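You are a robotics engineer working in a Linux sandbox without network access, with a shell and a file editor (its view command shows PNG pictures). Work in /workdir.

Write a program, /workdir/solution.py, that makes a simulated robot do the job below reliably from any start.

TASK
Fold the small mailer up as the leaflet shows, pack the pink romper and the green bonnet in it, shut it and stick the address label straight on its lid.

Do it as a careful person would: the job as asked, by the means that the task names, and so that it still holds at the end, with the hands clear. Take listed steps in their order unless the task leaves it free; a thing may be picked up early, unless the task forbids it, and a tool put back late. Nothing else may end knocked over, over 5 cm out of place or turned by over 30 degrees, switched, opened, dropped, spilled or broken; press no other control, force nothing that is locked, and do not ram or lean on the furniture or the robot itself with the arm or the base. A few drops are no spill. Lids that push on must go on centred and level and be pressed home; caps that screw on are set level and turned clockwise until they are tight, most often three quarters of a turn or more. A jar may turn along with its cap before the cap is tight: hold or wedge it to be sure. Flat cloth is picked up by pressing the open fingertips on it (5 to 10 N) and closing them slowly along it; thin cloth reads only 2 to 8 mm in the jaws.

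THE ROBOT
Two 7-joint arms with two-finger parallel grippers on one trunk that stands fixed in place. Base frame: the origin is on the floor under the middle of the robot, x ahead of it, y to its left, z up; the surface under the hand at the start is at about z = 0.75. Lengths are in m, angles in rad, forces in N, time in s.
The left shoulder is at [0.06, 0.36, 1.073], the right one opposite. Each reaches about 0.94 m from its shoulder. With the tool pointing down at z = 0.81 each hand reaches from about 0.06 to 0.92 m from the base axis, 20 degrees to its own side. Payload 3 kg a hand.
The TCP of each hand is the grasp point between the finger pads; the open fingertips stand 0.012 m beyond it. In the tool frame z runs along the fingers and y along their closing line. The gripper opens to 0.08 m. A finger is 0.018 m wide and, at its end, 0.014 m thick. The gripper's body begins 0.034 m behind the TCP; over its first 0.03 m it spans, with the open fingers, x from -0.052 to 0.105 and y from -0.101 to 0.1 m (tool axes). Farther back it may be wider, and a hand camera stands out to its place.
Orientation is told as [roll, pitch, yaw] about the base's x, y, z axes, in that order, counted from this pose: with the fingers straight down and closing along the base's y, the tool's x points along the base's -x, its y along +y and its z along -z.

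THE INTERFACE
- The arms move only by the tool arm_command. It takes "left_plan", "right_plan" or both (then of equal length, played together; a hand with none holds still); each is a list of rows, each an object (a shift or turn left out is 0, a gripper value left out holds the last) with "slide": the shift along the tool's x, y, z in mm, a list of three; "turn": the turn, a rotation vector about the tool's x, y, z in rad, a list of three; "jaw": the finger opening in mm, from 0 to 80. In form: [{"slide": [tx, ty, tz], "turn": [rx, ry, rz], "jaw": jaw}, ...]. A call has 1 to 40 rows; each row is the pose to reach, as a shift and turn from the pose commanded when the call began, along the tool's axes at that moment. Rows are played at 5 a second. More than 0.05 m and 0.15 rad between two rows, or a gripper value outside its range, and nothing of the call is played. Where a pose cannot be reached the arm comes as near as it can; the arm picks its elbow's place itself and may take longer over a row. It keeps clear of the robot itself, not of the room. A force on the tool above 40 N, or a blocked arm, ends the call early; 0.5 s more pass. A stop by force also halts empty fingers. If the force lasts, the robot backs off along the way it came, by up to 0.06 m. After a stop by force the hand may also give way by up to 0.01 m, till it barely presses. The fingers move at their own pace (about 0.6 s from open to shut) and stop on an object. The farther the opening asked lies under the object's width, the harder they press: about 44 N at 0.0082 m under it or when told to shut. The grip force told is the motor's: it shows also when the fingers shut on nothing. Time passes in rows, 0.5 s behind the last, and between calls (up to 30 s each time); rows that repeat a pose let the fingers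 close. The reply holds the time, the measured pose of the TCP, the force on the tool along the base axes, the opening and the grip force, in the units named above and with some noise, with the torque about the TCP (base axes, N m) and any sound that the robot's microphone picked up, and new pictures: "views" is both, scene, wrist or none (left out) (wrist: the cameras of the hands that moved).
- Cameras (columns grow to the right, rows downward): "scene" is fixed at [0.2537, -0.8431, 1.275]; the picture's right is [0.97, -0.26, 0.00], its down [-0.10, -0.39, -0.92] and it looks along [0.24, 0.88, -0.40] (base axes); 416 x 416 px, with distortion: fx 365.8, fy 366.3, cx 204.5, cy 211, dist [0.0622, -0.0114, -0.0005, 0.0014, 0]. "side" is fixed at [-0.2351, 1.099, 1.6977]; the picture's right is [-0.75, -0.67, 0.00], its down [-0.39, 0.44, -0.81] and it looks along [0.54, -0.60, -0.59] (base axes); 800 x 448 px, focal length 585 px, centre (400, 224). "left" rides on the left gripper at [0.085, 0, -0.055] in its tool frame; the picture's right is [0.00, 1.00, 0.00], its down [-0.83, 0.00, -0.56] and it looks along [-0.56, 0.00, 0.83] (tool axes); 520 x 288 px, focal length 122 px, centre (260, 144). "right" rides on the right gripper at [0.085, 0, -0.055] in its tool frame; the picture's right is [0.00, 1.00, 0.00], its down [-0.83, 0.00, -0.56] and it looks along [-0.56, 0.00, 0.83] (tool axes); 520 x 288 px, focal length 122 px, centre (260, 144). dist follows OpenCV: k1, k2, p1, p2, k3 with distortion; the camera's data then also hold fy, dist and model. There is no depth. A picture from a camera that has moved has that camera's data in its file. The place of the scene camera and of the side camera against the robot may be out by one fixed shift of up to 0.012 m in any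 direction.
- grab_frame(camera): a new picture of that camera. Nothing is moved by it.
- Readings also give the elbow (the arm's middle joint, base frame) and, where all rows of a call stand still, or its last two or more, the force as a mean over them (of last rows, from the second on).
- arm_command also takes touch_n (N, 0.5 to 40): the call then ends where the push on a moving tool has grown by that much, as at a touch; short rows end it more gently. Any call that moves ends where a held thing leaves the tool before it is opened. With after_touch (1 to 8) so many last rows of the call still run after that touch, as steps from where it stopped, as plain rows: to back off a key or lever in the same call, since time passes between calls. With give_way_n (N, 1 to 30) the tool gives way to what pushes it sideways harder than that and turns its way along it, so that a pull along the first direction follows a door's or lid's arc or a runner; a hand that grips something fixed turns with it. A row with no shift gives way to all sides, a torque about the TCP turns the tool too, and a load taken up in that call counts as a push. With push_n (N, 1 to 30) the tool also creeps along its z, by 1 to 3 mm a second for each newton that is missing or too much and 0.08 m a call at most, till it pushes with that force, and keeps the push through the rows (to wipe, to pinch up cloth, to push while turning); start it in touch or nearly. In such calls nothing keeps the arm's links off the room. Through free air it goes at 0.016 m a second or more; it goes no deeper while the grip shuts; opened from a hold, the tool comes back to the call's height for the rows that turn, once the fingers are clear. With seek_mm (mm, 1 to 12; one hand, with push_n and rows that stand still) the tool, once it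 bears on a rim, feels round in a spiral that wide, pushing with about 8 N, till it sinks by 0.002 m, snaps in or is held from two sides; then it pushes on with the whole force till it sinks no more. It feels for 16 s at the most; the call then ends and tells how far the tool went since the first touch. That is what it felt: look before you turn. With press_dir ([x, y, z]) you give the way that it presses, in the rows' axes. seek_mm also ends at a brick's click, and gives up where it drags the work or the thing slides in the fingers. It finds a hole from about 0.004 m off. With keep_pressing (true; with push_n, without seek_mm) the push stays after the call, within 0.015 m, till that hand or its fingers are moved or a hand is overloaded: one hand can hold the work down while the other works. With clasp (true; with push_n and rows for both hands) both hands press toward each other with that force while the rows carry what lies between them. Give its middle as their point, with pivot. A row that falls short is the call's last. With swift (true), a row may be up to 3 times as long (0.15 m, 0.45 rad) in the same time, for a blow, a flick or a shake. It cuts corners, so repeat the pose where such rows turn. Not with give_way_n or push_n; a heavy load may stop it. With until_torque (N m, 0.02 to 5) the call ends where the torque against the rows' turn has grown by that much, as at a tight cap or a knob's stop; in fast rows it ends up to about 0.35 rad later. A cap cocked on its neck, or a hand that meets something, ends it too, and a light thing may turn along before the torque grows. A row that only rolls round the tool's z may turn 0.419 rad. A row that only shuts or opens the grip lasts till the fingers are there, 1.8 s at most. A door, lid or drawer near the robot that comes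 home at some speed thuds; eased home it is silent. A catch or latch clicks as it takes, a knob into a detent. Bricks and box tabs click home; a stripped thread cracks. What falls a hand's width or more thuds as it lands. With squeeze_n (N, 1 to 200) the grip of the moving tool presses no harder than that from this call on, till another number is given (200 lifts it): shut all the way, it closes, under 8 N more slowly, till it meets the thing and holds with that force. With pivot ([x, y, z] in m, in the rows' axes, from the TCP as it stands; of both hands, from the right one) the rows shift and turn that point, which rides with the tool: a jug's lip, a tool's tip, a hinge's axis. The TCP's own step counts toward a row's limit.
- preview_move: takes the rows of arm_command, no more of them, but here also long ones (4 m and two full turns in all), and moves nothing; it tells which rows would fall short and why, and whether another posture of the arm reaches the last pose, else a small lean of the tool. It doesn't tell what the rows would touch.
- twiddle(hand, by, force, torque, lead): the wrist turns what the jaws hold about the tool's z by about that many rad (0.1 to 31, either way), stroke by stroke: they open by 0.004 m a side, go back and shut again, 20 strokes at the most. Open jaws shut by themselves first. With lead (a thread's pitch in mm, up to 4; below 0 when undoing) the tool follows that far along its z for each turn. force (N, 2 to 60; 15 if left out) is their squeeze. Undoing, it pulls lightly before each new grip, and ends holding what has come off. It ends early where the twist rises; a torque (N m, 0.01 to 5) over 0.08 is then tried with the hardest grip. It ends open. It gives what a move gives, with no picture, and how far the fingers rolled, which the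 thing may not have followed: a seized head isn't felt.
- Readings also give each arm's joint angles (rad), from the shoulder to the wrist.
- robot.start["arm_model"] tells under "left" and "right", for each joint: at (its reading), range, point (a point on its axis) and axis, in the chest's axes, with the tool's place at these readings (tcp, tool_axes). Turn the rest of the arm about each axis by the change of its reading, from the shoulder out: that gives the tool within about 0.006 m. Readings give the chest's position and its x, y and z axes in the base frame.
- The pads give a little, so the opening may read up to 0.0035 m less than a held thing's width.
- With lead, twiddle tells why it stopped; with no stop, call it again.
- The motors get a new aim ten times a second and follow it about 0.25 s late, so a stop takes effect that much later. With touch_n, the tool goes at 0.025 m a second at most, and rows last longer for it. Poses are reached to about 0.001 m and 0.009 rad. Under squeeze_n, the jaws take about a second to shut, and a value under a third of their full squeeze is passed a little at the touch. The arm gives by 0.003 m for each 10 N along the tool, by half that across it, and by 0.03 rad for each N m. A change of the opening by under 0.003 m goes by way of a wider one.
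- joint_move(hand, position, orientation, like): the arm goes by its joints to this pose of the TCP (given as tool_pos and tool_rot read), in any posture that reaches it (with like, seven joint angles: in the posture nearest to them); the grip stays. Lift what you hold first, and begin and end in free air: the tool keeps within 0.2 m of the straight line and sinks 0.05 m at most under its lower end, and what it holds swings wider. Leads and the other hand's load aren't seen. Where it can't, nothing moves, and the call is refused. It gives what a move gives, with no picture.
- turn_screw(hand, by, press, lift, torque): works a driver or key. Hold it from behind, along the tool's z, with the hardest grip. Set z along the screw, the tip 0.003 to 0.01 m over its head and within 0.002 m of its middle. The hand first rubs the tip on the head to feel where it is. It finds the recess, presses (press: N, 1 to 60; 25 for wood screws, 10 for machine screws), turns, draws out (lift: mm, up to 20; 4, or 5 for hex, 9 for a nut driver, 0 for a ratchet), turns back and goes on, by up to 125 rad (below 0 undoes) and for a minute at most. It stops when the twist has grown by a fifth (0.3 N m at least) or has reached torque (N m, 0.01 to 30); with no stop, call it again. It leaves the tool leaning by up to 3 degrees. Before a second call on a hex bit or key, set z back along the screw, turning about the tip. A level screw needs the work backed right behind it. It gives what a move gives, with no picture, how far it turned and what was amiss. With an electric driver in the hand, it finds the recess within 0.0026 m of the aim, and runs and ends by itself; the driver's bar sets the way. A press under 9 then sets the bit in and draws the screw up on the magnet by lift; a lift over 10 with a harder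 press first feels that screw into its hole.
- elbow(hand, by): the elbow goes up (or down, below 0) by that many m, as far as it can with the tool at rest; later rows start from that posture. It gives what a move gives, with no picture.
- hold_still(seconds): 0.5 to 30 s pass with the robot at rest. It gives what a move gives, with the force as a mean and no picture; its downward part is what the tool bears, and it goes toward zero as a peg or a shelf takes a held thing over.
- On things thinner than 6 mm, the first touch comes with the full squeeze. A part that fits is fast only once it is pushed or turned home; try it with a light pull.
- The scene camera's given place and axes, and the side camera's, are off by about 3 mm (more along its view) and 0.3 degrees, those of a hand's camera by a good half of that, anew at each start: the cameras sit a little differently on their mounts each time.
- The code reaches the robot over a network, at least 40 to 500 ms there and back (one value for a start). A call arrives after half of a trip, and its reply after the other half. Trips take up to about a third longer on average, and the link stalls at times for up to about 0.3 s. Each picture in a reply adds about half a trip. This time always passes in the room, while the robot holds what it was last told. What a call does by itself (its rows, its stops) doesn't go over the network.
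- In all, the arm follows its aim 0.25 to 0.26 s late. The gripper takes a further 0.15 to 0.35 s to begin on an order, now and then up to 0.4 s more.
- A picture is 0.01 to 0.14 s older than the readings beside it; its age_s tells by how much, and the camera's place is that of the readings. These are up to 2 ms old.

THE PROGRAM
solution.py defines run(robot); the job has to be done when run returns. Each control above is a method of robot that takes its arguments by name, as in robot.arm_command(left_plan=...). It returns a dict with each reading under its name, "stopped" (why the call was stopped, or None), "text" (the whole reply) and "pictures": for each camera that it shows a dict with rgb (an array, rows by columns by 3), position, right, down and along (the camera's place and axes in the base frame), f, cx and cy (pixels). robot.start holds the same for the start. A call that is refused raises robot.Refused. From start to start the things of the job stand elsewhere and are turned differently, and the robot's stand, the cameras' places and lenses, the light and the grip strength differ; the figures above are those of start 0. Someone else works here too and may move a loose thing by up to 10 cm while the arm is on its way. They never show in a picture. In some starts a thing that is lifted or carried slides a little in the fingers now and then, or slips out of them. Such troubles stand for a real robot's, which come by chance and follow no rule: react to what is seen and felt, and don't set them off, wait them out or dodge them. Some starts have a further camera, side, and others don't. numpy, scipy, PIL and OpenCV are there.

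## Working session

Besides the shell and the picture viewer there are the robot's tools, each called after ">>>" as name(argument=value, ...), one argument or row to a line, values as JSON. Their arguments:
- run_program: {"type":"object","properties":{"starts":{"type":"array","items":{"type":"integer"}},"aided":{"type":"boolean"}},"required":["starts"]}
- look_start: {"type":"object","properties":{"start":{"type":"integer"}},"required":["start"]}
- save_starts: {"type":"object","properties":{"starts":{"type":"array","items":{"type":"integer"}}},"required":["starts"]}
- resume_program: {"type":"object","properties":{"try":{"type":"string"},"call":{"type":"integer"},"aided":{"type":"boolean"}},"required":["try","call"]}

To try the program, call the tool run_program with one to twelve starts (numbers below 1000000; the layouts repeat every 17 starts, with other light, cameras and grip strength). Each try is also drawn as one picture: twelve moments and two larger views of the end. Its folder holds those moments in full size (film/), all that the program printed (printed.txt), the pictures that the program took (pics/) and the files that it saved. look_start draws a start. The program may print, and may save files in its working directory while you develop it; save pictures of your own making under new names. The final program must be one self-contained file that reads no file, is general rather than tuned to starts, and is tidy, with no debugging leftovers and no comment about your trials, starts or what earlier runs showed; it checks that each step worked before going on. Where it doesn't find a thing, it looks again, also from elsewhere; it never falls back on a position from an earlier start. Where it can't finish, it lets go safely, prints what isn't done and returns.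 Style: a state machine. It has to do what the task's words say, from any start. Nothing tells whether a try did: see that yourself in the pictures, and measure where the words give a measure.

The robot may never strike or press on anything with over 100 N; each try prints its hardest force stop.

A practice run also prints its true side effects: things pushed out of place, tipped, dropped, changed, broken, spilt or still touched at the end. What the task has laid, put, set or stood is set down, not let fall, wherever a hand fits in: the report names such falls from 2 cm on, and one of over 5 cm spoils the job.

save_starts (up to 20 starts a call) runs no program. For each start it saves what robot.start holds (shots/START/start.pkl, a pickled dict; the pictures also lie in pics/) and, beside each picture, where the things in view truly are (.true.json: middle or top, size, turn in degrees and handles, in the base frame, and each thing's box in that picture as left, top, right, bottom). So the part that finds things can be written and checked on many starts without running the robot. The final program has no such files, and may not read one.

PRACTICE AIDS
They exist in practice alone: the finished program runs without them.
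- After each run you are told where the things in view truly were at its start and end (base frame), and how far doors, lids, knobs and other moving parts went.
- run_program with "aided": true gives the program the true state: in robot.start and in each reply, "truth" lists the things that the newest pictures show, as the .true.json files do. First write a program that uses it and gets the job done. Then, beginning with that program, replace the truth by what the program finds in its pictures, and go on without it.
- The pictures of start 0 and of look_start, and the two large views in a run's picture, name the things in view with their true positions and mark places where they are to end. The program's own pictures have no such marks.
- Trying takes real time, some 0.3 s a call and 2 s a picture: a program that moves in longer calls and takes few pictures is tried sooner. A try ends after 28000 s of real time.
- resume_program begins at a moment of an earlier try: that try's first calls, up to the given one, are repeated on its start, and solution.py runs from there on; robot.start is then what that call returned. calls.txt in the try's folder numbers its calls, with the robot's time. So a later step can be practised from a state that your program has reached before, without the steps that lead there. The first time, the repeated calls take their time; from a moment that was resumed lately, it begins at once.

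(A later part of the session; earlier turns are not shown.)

```bash
cd /workdir && cat src/h_job.py
```

```text
# ------------------------------------------------------------------------------------------------------ the job

OVERHANG = 15.0
WORK_REACH = 555.0
LID_TOP = 67.5
LABEL_HEIGHT = 75.0


class SidePlan(NamedTuple):
    """How a side is folded: the front wall's angle in the holding hand, the back wall's angle and how much it
    yields, and the line and angle of the roll that lifts the flap off the table."""
    front: float
    back: float
    give: float
    pivot: float
    roll: float


SIDE_PLANS = {RIGHT: SidePlan(78, 80, 1.0, 238, 13.5), LEFT: SidePlan(83, 84, 0.4, 104, 20.5)}


class Job:
    """The state machine. Each state begins and ends with free hands and returns the name of the next."""

    def __init__(self, robot):
        self.arms = Arms(robot)
        self.eyes = Eyes(robot, self.arms)
        self.box = None
        self.middle = 0.0

    # ---- helpers

    def place_box(self, box):
        self.box = self.arms.frame = box

    def expect(self, side=None, **folds):
        self.box.folds.update(self.named(side, folds))

    def fold(self, side, name):
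        return self.box.folds[f'{SIDE[side]} {name}']

    @staticmethod
    def named(side, folds):
        prefix = SIDE[side] + ' ' if side else ''
        return {name if name in PANELS else prefix + name.replace('_', ' '): value for name, value in folds.items()}

    def look(self, side=None, **uncertain):
        """Finds the mailer anew. The creases named are uncertain by so many degrees."""
        self.place_box(self.eyes.mailer(self.box, self.eyes.views(*ALL_CAMERAS), self.named(side, uncertain)))

    def look_from_above(self, side=None, **uncertain):
        for hand in SIDE:
            self.arms.home(hand, HOME._replace(tcp=HOME.tcp + (0, hand * self.box.y / 2, 0)))
        x = max(-20.0, 370 - self.box.x)
        self.arms.move_both({hand: [lookout(x, 190, 215)] for hand in SIDE}, settle=2)
        self.look(side, **uncertain)

    def hold_wall(self, side, angle, radius=38.0, y=70.0, tilt=10.0, jaw=36):
        """Takes the front wall between the fingers and brings it to `angle`."""
        arms, now = self.arms, self.box.folds['front']
        arms.move(side, wall_grip(now, 160, y, tilt).shifted(x=-10).opened(jaw), wall_grip(now, 78, y, tilt))
        arms.move(side, wall_grip(now, radius, y, tilt), step=15, settle=1)
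        arms.jaws(side, 0)
        arms.move(side, wall_grip(angle, radius, y, tilt), step=4, settle=1)
        if not 1.5 < arms.width(side) < 4.5:
            raise Trouble('the front wall is not between the fingers')
        self.expect(front=angle)

    def let_go_wall(self, side, angle, radius=38.0, y=70.0, tilt=10.0, jaw=30):
        pose = wall_grip(angle, radius, y, tilt)
        self.arms.move(side, pose, pose.opened(jaw))
        self.arms.move(side, wall_grip(angle, 82, y, tilt), wall_grip(angle, 150, y, tilt).shifted(x=-15), step=30)

    def carry(self, side, x, y):
        """Slides the mailer, held by its front wall, to a new place and presses it down there."""
        arms, grip = self.arms, wall_grip(self.box.folds['front'])
        arms.shift(side, (0, 0, 2))
        self.place_box(Mailer(x, y, 0.0, self.box.folds))
        arms.move(side, grip.shifted(z=2), step=20, turn=4)
        arms.move(side, grip.shifted(z=-4), step=2, settle=2)

    # ---- finding the blank

    def survey(self):
        arms, eyes = self.arms, self.eyes
        arms.frame = BASE
        for side in SIDE:
            arms.home(side)
        for x in (470, 600, 380):
            arms.move_both({side: [lookout(x, 170, 260)] for side in SIDE}, settle=2)
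            views = eyes.views('left', 'right')
            blank = eyes.blank(views)
            if blank:
                break
        else:
            raise Trouble('the flat mailer is not to be seen')
        self.place_box(blank)
        arms.move_both({side: [lookout(20, 170, 170)] for side in SIDE}, settle=2)
        views += eyes.views(*ALL_CAMERAS)
        arms.move_both({side: [tip_at((70, 200, 150), attitude(60, -10))] for side in SIDE}, settle=2)
        views += eyes.views('left', 'right')
        self.place_box(eyes.calibrate(blank, views))
        eyes.table_edge = find_table_edge(views[:4], self.box)
        if not eyes.table_edge:
            raise Trouble("the table's front edge is not to be seen")
        self.middle = find_free_middle(views, self.work_x(), self.box.y)
        return 'overhang'

    def work_x(self):
        return min(WORK_REACH, self.eyes.table_edge.x + 335)

    # ---- the front and back walls

    def overhang(self):
        """Slides the blank till its front edge stands out over the table's, where a finger can get under it."""
        arms, edge = self.arms, self.eyes.table_edge
        for _ in range(4):
            start = self.box
            x, y, _ = edge.to_base((-FRONT_EDGE - OVERHANG, edge.from_base(start.origin)[1], 0))
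            if -3 < start.x - x < 3 and abs(start.yaw - edge.yaw) < 2:
                return 'crease_back'
            way = 1 if start.x > x - 2 else -1
            arms.move_both({side: [flap_hook(way, 9, 130), flap_hook(way, 9, 30)] for side in SIDE}, settle=2)
            self.look()
            if np.linalg.norm(self.box.origin - start.origin) < 4:
                self.slide_blank(way, Mailer(x, y, edge.yaw))
            arms.move_both({side: [arms.aimed(side).shifted(4 * way, 0, 3), arms.aimed(side).shifted(45, 0, 130)]
                            for side in SIDE}, settle=2)
            self.look()
        raise Trouble("the blank will not stay at the table's edge")

    def slide_blank(self, way, goal):
        arms, start = self.arms, self.box
        arms.move_both({side: [flap_hook(way, 9, 6)] for side in SIDE}, step=12, settle=1)
        arms.move_both({side: [flap_hook(way, 9, 0.2)] for side in SIDE}, step=1)
        self.place_box(goal)
        begin = {side: goal.pose_from_base(side, start.pose_to_base(side, flap_hook(way, 0, 0.2))) for side in SIDE}
        arms.move_both({side: [begin[side], flap_hook(way, 0, 0.2)] for side in SIDE}, step=4, settle=2)

    def touch_front_edge(self, side, crease):
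        """Brings the finger up to the blank's front edge and tells how far that lies from where it was expected."""
        arms, pose = self.arms, front_push(crease, 0, 14)
        arms.move(side, pose.shifted(x=-5), step=15)
        if not arms.move(side, pose.shifted(x=5), step=1, touch_n=2):
            raise Trouble("the blank's front edge was not felt")
        return arms.actual(side).tcp[0] - pose.tcp[0]

    def pusher(self):
        return RIGHT if self.box.y > 20 else LEFT

    def crease_back(self):
        """Pins the back wall and lifts all that lies before it, so that the lid will stand clear of the table."""
        arms, pusher = self.arms, self.pusher()
        start = front_push(HALF_DEPTH, 0, 14)
        arms.move_both({pusher: [start.shifted(0, 0, 110), start.shifted(-10, 0, 50), start.shifted(-7, 0, 25)],
                        -pusher: [floor_pin(100, 110, -25), floor_pin(100, 60, -25), floor_pin(100, 8, -25)]})
        arms.move(-pusher, floor_pin(100, -2, -25), floor_pin(97, -2, -25), step=2)
        arms.pin(-pusher, 24)
        off = self.touch_front_edge(pusher, HALF_DEPTH)

        def lifted(angle, depth=10, firm=0.0):
            return front_push(HALF_DEPTH, angle, depth).shifted(x=off + firm)
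        arms.move(pusher, *[lifted(angle, depth, 1.5) for angle, depth in ((2, 12), (5, 11), (10, 10), (17, 10), (25, 10))],
                  step=8)
        arms.move(pusher, *[lifted(angle, 10, 1) for angle in range(32, 73, 8)], step=15, settle=2)
        arms.move(pusher, lifted(60), lifted(48), lifted(36), lifted(28, 10, -20), step=25)
        arms.unpin(-pusher)
        arms.move(-pusher, floor_pin(80, 90, -30), settle=2)
        self.expect(floor=30, back=30)
        self.look(floor=10, back=10)
        if self.box.folds['back'] < 18:
            raise Trouble('the back crease did not take')
        return 'raise_front'

    def raise_front(self):
        """Pins the floor and folds the front wall far past upright, because card springs back."""
        arms, pusher = self.arms, self.pusher()
        start = front_push(-HALF_DEPTH, 0, 14)

        def rocking(angle):
            return floor_pin(HALF_DEPTH - 34.5 * cos(angle) + 2.5 * sin(angle), 1.25 + 34.5 * sin(angle) + 1.25 * cos(angle), -30)
        arms.move_both({-pusher: [floor_pin(80, 70, -30), floor_pin(35, 60, -30), rocking(50)],
                        pusher: [start.shifted(-14, 0, 95), start.shifted(-18, 0, 50), start.shifted(-10, 0, 25)]})
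        arms.move(-pusher, rocking(30), rocking(15), rocking(5), step=6)
        arms.move(-pusher, floor_pin(14, -2, -30), floor_pin(11, -2, -30), step=2)
        arms.pin(-pusher, 24)
        self.expect(floor=0)
        self.look()
        off = self.touch_front_edge(pusher, -HALF_DEPTH)

        def face(angle, radius=56):
            return front_push(-HALF_DEPTH, angle, 0, radius).shifted(x=off)
        arms.move(pusher, *[front_push(-HALF_DEPTH, angle, depth).shifted(x=off + firm) for angle, depth, firm in
                            ((5, 13, 1.5), (12, 11, 1.5), (25, 9, 1.5), (45, 8, 0.5), (60, 8, 0))], step=4)
        arms.move(pusher, *[face(angle) for angle in (75, 90, 103, 115, 128, 140)], step=8, settle=2)
        arms.wait(22)
        arms.move(pusher, face(115), face(95), face(70), face(70, 110), step=20)
        arms.shift(pusher, (0, 50, 50))
        arms.unpin(-pusher)
        arms.shift(-pusher, (5, 0, 50), (30, 0, 150), step=25)
        self.expect(front=82, floor=self.box.folds['back'])
        self.look_from_above(front=8, floor=15)
        if self.box.folds['front'] < 65:
            raise Trouble('the front wall did not stay up')
        return 'raise_back'

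    def raise_back(self):
        """Pins the left flap and pushes the back wall far past upright, by the lid's far end."""
        arms, y = self.arms, min(0.0, self.box.y + 75)
        arms.move(LEFT, flap_pin(0).shifted(90, 10, 150), flap_pin(45))
        arms.move(LEFT, flap_pin(30), flap_pin(15), flap_pin(4), step=10)
        arms.move(LEFT, flap_pin(0).shifted(z=-3.5), step=2)
        arms.pin(LEFT, 20)
        self.expect(floor=0)
        self.look(back=6)
        rest = self.box.folds['back']
        arms.move(RIGHT, tip_at((150, 90, 230), attitude(), 0), tip_at((265, y, 180), attitude()), back_push(rest - 5, 20, 232, y))
        arms.move(RIGHT, *[back_push(angle, 20, 217.5, y) for angle in np.linspace(rest - 1, 84, 8)],
                  *[back_push(angle, 0, 196, y) for angle in (92, 100, 108, 116, 124, 132, 138)], step=25)
        arms.move(RIGHT, back_push(144, 0, 196, y), step=8, settle=2)
        arms.wait(25)
        arms.move(RIGHT, *[back_push(angle, 0, 196, y) for angle in (130, 115, 100, 85, 70, 62)],
                  back_push(62, 0, 270, y), step=40)
        arms.shift(RIGHT, (0, 130, 20))
        arms.unpin(LEFT)
        arms.shift(LEFT, (10, 10, 40), (80, 30, 150))
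        self.expect(back=79)
        self.look_from_above(front=4, back=8)
        if self.box.folds['back'] < 65:
            raise Trouble('the back wall did not stay up')
        return 'fold_right'

    # ---- the side walls

    def fold_right(self):
        """Where the mailer lies too close to the left shoulder, the right hand first brings it forward."""
        if math.hypot(self.box.x, self.box.y - 290) < 420:
            self.hold_wall(RIGHT, SIDE_PLANS[RIGHT].front)
            self.carry(RIGHT, self.work_x(), self.middle)
            self.let_go_wall(RIGHT, SIDE_PLANS[RIGHT].front)
            self.look_from_above(front=4, back=4)
        self.fold_side(RIGHT, self.middle)
        return 'fold_left'

    def fold_left(self):
        self.fold_side(LEFT, float(np.clip(-40, self.middle - 60, self.middle)))
        return 'pack_romper'

    def fold_side(self, side, y):
        """One hand holds the front wall while the other folds the ears in and rolls the side wall over them."""
        arms, holder, plan = self.arms, -side, SIDE_PLANS[side]
        arms.move(side, lookout(0, 230, 260))
        self.hold_wall(holder, plan.front)
        self.carry(holder, self.work_x(), y)
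        arms.move(side, lookout(-20, 200, 200), settle=2)
        self.look(back=4)
        arms.home(side)
        self.fold_ears(side, plan)
        self.raise_flap(side, plan)
        arms.move(holder, *[wall_grip(angle).shifted(z=-4) for angle in (84, 87, 90)], step=4, settle=2)
        arms.move(side, roller(135, 121, 20), roller(135, 121, 44), roller(135, 121, 70), step=8, settle=2)
        arms.move(side, roller(121, 120, 70), roller(100, 118, 70), roller(77, 107, 70), step=9, settle=2)
        if side == RIGHT:
            self.let_go_wall(holder, 90)
            self.hold_back_upright(holder)
        clicked = self.latch(side)
        if side == RIGHT:
            arms.jaws(holder, 60)
            arms.shift(holder, (0, 0, 45), (-60, 80, 45))
        else:
            self.let_go_wall(holder, 90)
        self.expect(side, front=86, back=89, outer=90, top=86, inner=92, front_ear=90, back_ear=90)
        self.look_from_above(side, front=4, back=4, outer=15)
        if not clicked or self.fold(side, 'outer') < 80:
            raise Trouble(f'the {SIDE[side]} wall did not lock')

    def fold_ears(self, side, plan):
        arms, path = self.arms, front_ear_path(plan.front)
        arms.move(side, path[0].shifted(-10, 60, 200), path[0].shifted(-10, 0, 70), path[0])
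        arms.move(side, *path[1:], step=8, settle=2)
        arms.wait(18)
        arms.shift(side, (10, 25, 0), (10, 50, 20), (10, 70, 100), step=25)
        low, high = back_ear_paths(plan.back, plan.give)
        arms.move(side, low[0].shifted(-30, 20, 110), low[0].shifted(0, 10, 30), *low[:2])
        arms.move(side, *low[2:], step=8, settle=2)
        arms.wait(6)
        arms.shift(side, (5, 25, 8), (5, 55, 30), (-20, 80, 100), step=25)
        arms.move(side, high[0].shifted(-30, 15, 90), high[0].shifted(-8, 8, 25), *high[:2])
        arms.move(side, *high[2:], step=8, settle=2)
        arms.wait(18)
        arms.shift(side, (-3, 22, 0), (-8, 45, 12), (-35, 70, 100), step=25, settle=2)
        self.expect(side, front_ear=83, back_ear=83)
        self.look(side, back=5, front_ear=15, back_ear=15)
        if min(self.fold(side, 'front ear'), self.fold(side, 'back ear')) < 55:
            raise Trouble(f'a {SIDE[side]} ear did not stay in')

    def raise_flap(self, side, plan):
        """The holding hand rolls the mailer till the flap is off the table, and lowers it onto the other's fingers."""
        arms, holder, held = self.arms, -side, wall_grip(plan.front)
        inmost = (plan.pivot + 241) * cos(plan.roll) - plan.pivot - 20

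        def rolled(*shares):
            return [held.turned(rot('x', -plan.roll * share), np.array([0, plan.pivot, 0])) for share in shares]
        arms.move_both({holder: rolled(0, 0.25, 0.5, 0.75, 1), side: [scoop(245, 170)]}, step=20)
        arms.move(side, scoop(245, 80))
        arms.move(side, scoop(inmost, 80), step=12, settle=1)
        arms.move_both({holder: rolled(*np.linspace(5 / 6, 0, 6)) + [held.shifted(z=-4)],
                        side: [scoop(min(y, inmost), 80) for y in (207, 205, 202, 197, 191, 184, 182)]}, step=12, settle=2)
        self.expect(side, outer=40, top=7, inner=6)
        self.look(side, outer=20)
        if self.fold(side, 'outer') < 25:
            raise Trouble(f'the {SIDE[side]} flap slipped off the fingers')
        arms.move(side, *[under_flap(*step) for step in (
            (56, 90, 30, 112, -20), (58, 60, 24, 114, -24), (60, 30, 16, 116, -24), (62, 0, 10, 118, -20),
            (72, 0, 0, 118, -14), (80, 0, 0, 120, -14), (90, 0, 0, 120, -14))], step=12, settle=2)

    def hold_back_upright(self, side):
        """The first side only locks with the back wall upright, so this hand takes the tuck flap and sets it so."""
        arms, angle = self.arms, self.box.folds['back']
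        arms.move(side, tip_at((-30, 90, 250), attitude(-90, 0, 10), 80), tuck_grip(angle, 250), tuck_grip(angle), settle=1)
        arms.jaws(side, 0)
        if arms.width(side) < 1.5:
            raise Trouble('the tuck flap is not between the fingers')
        arms.move(side, *[tuck_grip(step).shifted(z=-1) for step in np.linspace(angle, 92, 5)[1:]], step=10, settle=2)

    def latch(self, side):
        """Rolls the inner wall down, pinches the side flat and presses its tab home. Tells whether it clicked."""
        arms = self.arms
        arms.heard.clear()
        arms.move(side, roller(60, 92, 70), roller(52, 70, 70), step=10, settle=2)
        for rest in ((52, 55, 70), (52, 55, 60)), ((54, 40, 60), (54, 40, 54)), ((60, 27, 47),):
            arms.move(side, *[roller(*step) for step in rest], step=8, settle=2)
        arms.move(side, roller(78, 27, 28), step=4, settle=2)
        arms.move(side, roller(100, 27, 0), step=4, settle=5)
        arms.move(side, settle=2, squeeze_n=8)
        arms.move(side, roller(100, 15, 0), step=2, settle=3)
        arms.move(side, roller(100, 19, 0), roller(85, 19, 30), settle=2)
        arms.shift(side, (0, 0, 60), (-20, 60, 130), step=20, squeeze_n=200)
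        return 'click' in arms.heard
```

```bash
cd /workdir && cat src/i_job2.py
```

```text
    # ---- the garments

    def pack_romper(self):
        self.pack('pink', 30)
        return 'pack_bonnet'

    def pack_bonnet(self):
        self.pack('green', 33)
        return 'crease_flaps'

    def pack(self, colour, height):
        arms = self.arms
        self.pick_garment(colour)
        arms.frame = self.box

        def held(x, y, z):
            return tip_at((x, y, z), attitude(-6, 13))
        arms.move(LEFT, held(-25, 170, 175), held(-10, 15, 175), settle=1)
        if arms.width(LEFT) < 1:
            raise Trouble(f'the {colour} garment slipped from the fingers')
        arms.move(LEFT, held(-8, 15, height + 55), held(-6, 28, height + 22), held(-5, 36, height), step=20, settle=2)
        arms.jaws(LEFT, 44)
        arms.move(LEFT, held(-10, 34, 110), held(-30, 40, 180), step=25)
        arms.move(LEFT, lookout(-10, 40, 215), settle=2)
        if self.eyes.packed(colour, self.box) < 1000:
            raise Trouble(f'the {colour} garment is not in the mailer')
        self.look(front=3, back=3)

    def seek_garment(self, colour):
        arms, edge = self.arms, self.eyes.table_edge
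        arms.frame = BASE
        for x, y in ((190, 370), (170, 500), (260, 180)):
            place = Frame(edge.x + x, self.middle + y)
            arms.move(LEFT, lookout(place.x + 40, place.y - 40, 260), settle=2)
            ends = self.eyes.garment(colour, place, 250)
            if ends:
                return ends
        raise Trouble(f'the {colour} garment is not to be seen')

    def pick_garment(self, colour):
        """Presses the open fingers on one end of the garment and shuts them along it."""
        arms, ends = self.arms, self.seek_garment(colour)
        for _ in range(4):
            for arms.frame in ends:
                if arms.reaches(LEFT, [garment_pinch(z) for z in (150, 40, 4)]):
                    break
            else:
                raise Trouble(f'the {colour} garment is out of reach')
            aimed_at = arms.frame
            arms.move(LEFT, garment_pinch(150), garment_pinch(40), settle=2)
            ends = self.eyes.garment(colour, aimed_at, 120)
            if ends and np.linalg.norm(ends[0].origin - aimed_at.origin) < 12:
                arms.frame = min(ends, key=lambda end: abs(end.yaw - aimed_at.yaw))
                arms.move(LEFT, garment_pinch(22), step=12, settle=1)
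                if arms.move(LEFT, garment_pinch(4), step=3, touch_n=3):
                    here = arms.aimed(LEFT)
                    arms.move(LEFT, *[here.opened(jaw) for jaw in (78, 78, 78, 62, 46, 30, 15, 0, 0)], push_n=10)
                    arms.shift(LEFT, (0, 0, 40), step=15, settle=1)
                    if arms.width(LEFT) > 1:
                        arms.shift(LEFT, (0, 0, 130))
                        return
                ends = None
            arms.move(LEFT, arms.aimed(LEFT).shifted(z=110).opened(78))
            ends = ends or self.seek_garment(colour)
        raise Trouble(f'the {colour} garment could not be picked up')

    # ---- the lid

    def crease_flaps(self):
        """The right hand holds the front wall while the left folds the lid's tuck flap and its left wing."""
        arms = self.arms
        self.look_from_above(front=3, back=3, lid=3)
        lid, grip = Lid(self.box.folds['back']), (88, 48.0, 64.0, 25.0)
        arms.home(LEFT)
        self.hold_wall(RIGHT, *grip, jaw=26)
        arms.move(RIGHT, wall_grip(*grip).shifted(z=-3), step=4, settle=1)
        arms.move(LEFT, tip_at((-20, 90, 270), attitude(), 0), tip_at((85, 30, 270), attitude()), lid.tuck_push(0, 22), settle=1)
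        arms.move(LEFT, *[lid.tuck_push(fold) for fold in (0, 15, 30, 45, 60, 75, 90, 100, 112, 121)], step=8, settle=2)
        arms.move(LEFT, lid.tuck_push(100), lid.tuck_push(80), lid.tuck_push(52), lid.tuck_push(52, 25), step=25)
        arms.shift(LEFT, (20, 80, 70))
        self.crease_wing(LEFT, lid)
        self.let_go_wall(RIGHT, *grip, jaw=22)
        arms.shift(RIGHT, (-30, 60, 40))
        self.expect(LEFT, tuck=58, wing=88)
        self.look_from_above(LEFT, back=3, lid=4, tuck=10, wing=12)
        if self.box.folds['tuck'] < 40 or self.fold(LEFT, 'wing') < 65:
            raise Trouble("the lid's tuck flap or left wing did not stay folded")
        return 'crease_right_wing'

    def crease_right_wing(self):
        arms = self.arms
        arms.home(RIGHT)
        arms.move(LEFT, edge_pin(-110, 170), edge_pin(-90, 85), edge_pin(-49, 76), settle=1)
        arms.move(LEFT, edge_pin(-49, 66), step=3)
        arms.pin(LEFT, 14)
        self.crease_wing(RIGHT, Lid(self.box.folds['back']))
        arms.unpin(LEFT)
        arms.shift(LEFT, (-50, 0, 10), (-60, 40, 110))
        self.expect(RIGHT, wing=88)
        self.look_from_above(RIGHT, back=3, lid=4, tuck=6, wing=12)
        if self.fold(RIGHT, 'wing') < 65:
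            raise Trouble("the lid's right wing did not stay folded")
        return 'shut'

    def crease_wing(self, side, lid):
        arms, start = self.arms, lid.wing_push(0, gap=24)
        arms.move(side, start.shifted(0, 75, 70), start.shifted(0, 40, 20), start, settle=1)
        arms.move(side, *[lid.wing_push(fold) for fold in range(0, 106, 15)],
                  lid.wing_push(120, 39), lid.wing_push(132, 36), lid.wing_push(142, 34), step=8, settle=1)
        arms.move(side, lid.wing_push(152, 32), lid.wing_push(162, 32), step=4, settle=2)
        arms.wait(20)
        clear = lid.wing_push(70, gap=25)
        arms.move(side, lid.wing_push(140, 34), *[lid.wing_push(fold) for fold in (120, 95, 70)],
                  clear, clear.shifted(-10, 50, 50), step=25)

    def shut(self):
        """One hand pinches the tuck flap against the lid, carries it down inside the front wall and presses."""
        arms, folds = self.arms, self.box.folds
        lid, tip, rest = Lid(folds['back']), folds['back'] + folds['lid'] - 90, folds['tuck']
        arms.home(LEFT)
        start = lid.front_finger(tip, rest, -25, 14)
        arms.move(LEFT, start.shifted(-20, 30, 70), start.shifted(0, 0, 25), start, settle=2)
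        arms.move(LEFT, *[lid.front_finger(*step, -25) for step in (
            (tip, rest), (7, rest + 4), (11, max(70, rest + 9)), (13, max(82, rest + 16)))], step=4)
        arms.move(LEFT, lid.front_finger(14, 93, -27), step=4, settle=1)
        for tip, jaw in ((14, 41.5), (16, 38.0), (20, 34.6), (24, 31.2)):
            arms.move(LEFT, lid.pinch(tip, jaw), step=4, settle=1)
        arms.move(LEFT, *[lid.pinch(tip, 31.2) for tip in (30, 38, 46, 54)], lid.rear_finger(60, 24, 31.2), step=5, settle=1)
        arms.move(LEFT, *[lid.rear_finger(tip, lean, 31.2, 30, out) for tip, lean, out in (
            (66, 24, 0), (70, 20, 0), (75, 14, 0), (80, 6, 0), (85, -4, 1), (89, -8, 2))], step=4, turn=4, settle=2)
        arms.pin(LEFT, 12)
        arms.wait(30)
        arms.unpin(LEFT)
        arms.shift(LEFT, (0, 0, 25), (0, 20, 110), step=20)
        self.expect(lid=175 - folds['back'], tuck=92)
        self.look_from_above(front=3, back=3, lid=8)
        if self.lid_gap() > 14:
            raise Trouble('the lid did not stay shut')
        return 'label'

    def lid_gap(self):
        return LID * cos(self.box.folds['back'] + self.box.folds['lid'] - 90)

    # ---- the label

    def label(self):
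        skew = self.pick_label()
        self.lay_label(skew)
        return 'rub_label'

    def seek_label(self):
        arms, edge = self.arms, self.eyes.table_edge
        arms.frame = BASE
        for x, y in ((125, 375), (200, 450), (200, 250)):
            place = Frame(edge.x + x, self.middle - y)
            arms.move(RIGHT, lookout(place.x + 60, -place.y - 30, 230), settle=2)
            found = self.eyes.label('right', place, 130, 44, LABEL_HEIGHT)
            if found:
                return Frame(*place.to_base((*found[:2], 0))[:2], found[2])
        raise Trouble('the label is not to be seen')

    def pick_label(self):
        """Pinches the label's free end from the side and lifts it as the jaws shut. Returns the hand's skew."""
        arms = self.arms
        arms.home(RIGHT)
        arms.frame = label = self.seek_label()
        arms.move(RIGHT, lookout(50, 0, 150), settle=2)
        found = self.eyes.label('right', label, 110, 24, LABEL_HEIGHT)
        if not found:
            raise Trouble('the label is not to be seen')
        arms.frame = label = Frame(*label.to_base((*found[:2], 0))[:2], label.yaw + found[2])
        arms.home(RIGHT, Pose(np.array([520.0, 300.0, 300.0]), attitude()))
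        for skew in (0, 10, -12, -24):
            def pinch(y, z, jaw, slope=38):
                return label_pinch(y, z, slope, jaw, skew)
            if arms.reaches(RIGHT, [pinch(70, 170, 34), pinch(55, 89, 34), pinch(17.5, 62, 34), pinch(14, 170, 0, 50)]):
                break
        else:
            raise Trouble('the label is out of reach')
        arms.move(RIGHT, pinch(70, 170, 34), pinch(55, 89, 34), settle=2)
        found = self.eyes.label('right', label, 15, 8, LABEL_HEIGHT)
        arms.move(RIGHT, pinch(17.5, 62, 34), step=12, settle=2)
        arms.move(RIGHT, pinch(17.5, 66, 24), pinch(17.5, 69, 24), settle=3)
        arms.move(RIGHT, pinch(17.5, 74, 14), pinch(16.5, 86, 7), pinch(13.5, 100, 0), pinch(10.5, 110, 0), settle=4)
        arms.move(RIGHT, pinch(10.5, 175, 0, 50), step=15, settle=1)
        return skew

    def lay_label(self, skew):
        """Sets the label's far edge on the lid, lowers it about that edge, presses, and peels the finger off."""
        arms, depth = self.arms, 10.5
        top = LID_TOP + self.lid_gap() * 0.85

        def edge(angle, slope, jaw, up=0.0):
            return label_pinch(-30 + 60 * cos(angle), top + 60 * sin(angle) + up, slope, jaw, skew, depth)
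        arms.frame = self.box
        arms.move(LEFT, lookout(40, 150, 200), lookout(40, 140, 135))
        arms.move(RIGHT, edge(50, 50, 0, 75), edge(50, 50, 0, 12), settle=2)
        hand = arms.measured(RIGHT)
        held = hand.axes @ attitude(0, skew, -90).T
        found = self.eyes.label('left', Plane(hand.point((0, 0, 12 - depth)) + held @ (31.5, 30, 0), held), 18, 20)
        arms.move(RIGHT, edge(50, 50, 0), step=3, settle=1)
        arms.move(RIGHT, *[edge(50, 50, jaw) for jaw in (8, 16, 24, 30)], settle=2)
        arms.move(RIGHT, *[edge(angle, slope, 30) for angle, slope in ((46, 62), (40, 74), (33, 84), (30, 92), (29, 95))],
                  step=8, settle=2)
        arms.move(RIGHT, edge(14, 95, 30), step=3, touch_n=4)
        press = {'push_n': 8, 'press_dir': arms.downward(RIGHT)}
        arms.move(RIGHT, settle=3, **press)
        here = arms.aimed(RIGHT)
        arms.move(RIGHT, *[Pose(here.point((0, (jaw - 30) / 2, 0)), here.axes, jaw) for jaw in range(35, 75, 5)],
                  settle=3, **press)
        arms.shift(RIGHT, (0, 0, 30), (0, 30, 100), step=15)

    def rub_label(self):
        arms = self.arms
        self.look_from_above(lid=4)
        top = LID_TOP + self.lid_gap() / 2
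        found = self.eyes.label('left', self.box, 40, 24, top)
        if not found:
            raise Trouble('the label is not on the lid')
        arms.home(RIGHT)
        arms.frame = Frame(*self.box.to_base((*found[:2], 0))[:2], self.box.yaw + found[2])
        arms.move(LEFT, tip_at((-30, 0, 130), attitude(), 20))
        for x in (-30, -10, 10, 30):
            arms.move(LEFT, tip_at((x, 0, top + 14), attitude()))
            arms.move(LEFT, tip_at((x, 0, LID_TOP - 8), attitude()), step=3, touch_n=5)
            arms.move(LEFT, settle=4, push_n=9)
            arms.shift(LEFT, (0, 0, 18))
        arms.shift(LEFT, (0, 30, 100))
        arms.frame = self.box
        self.look_from_above(lid=4)
        self.eyes.label('left', self.box, 40, 24, top)
        return None

    # ---- the machine

    def run(self, state='survey'):
        while state:
            state = getattr(self, state)()


def run(robot):
    Job(robot).run()
```

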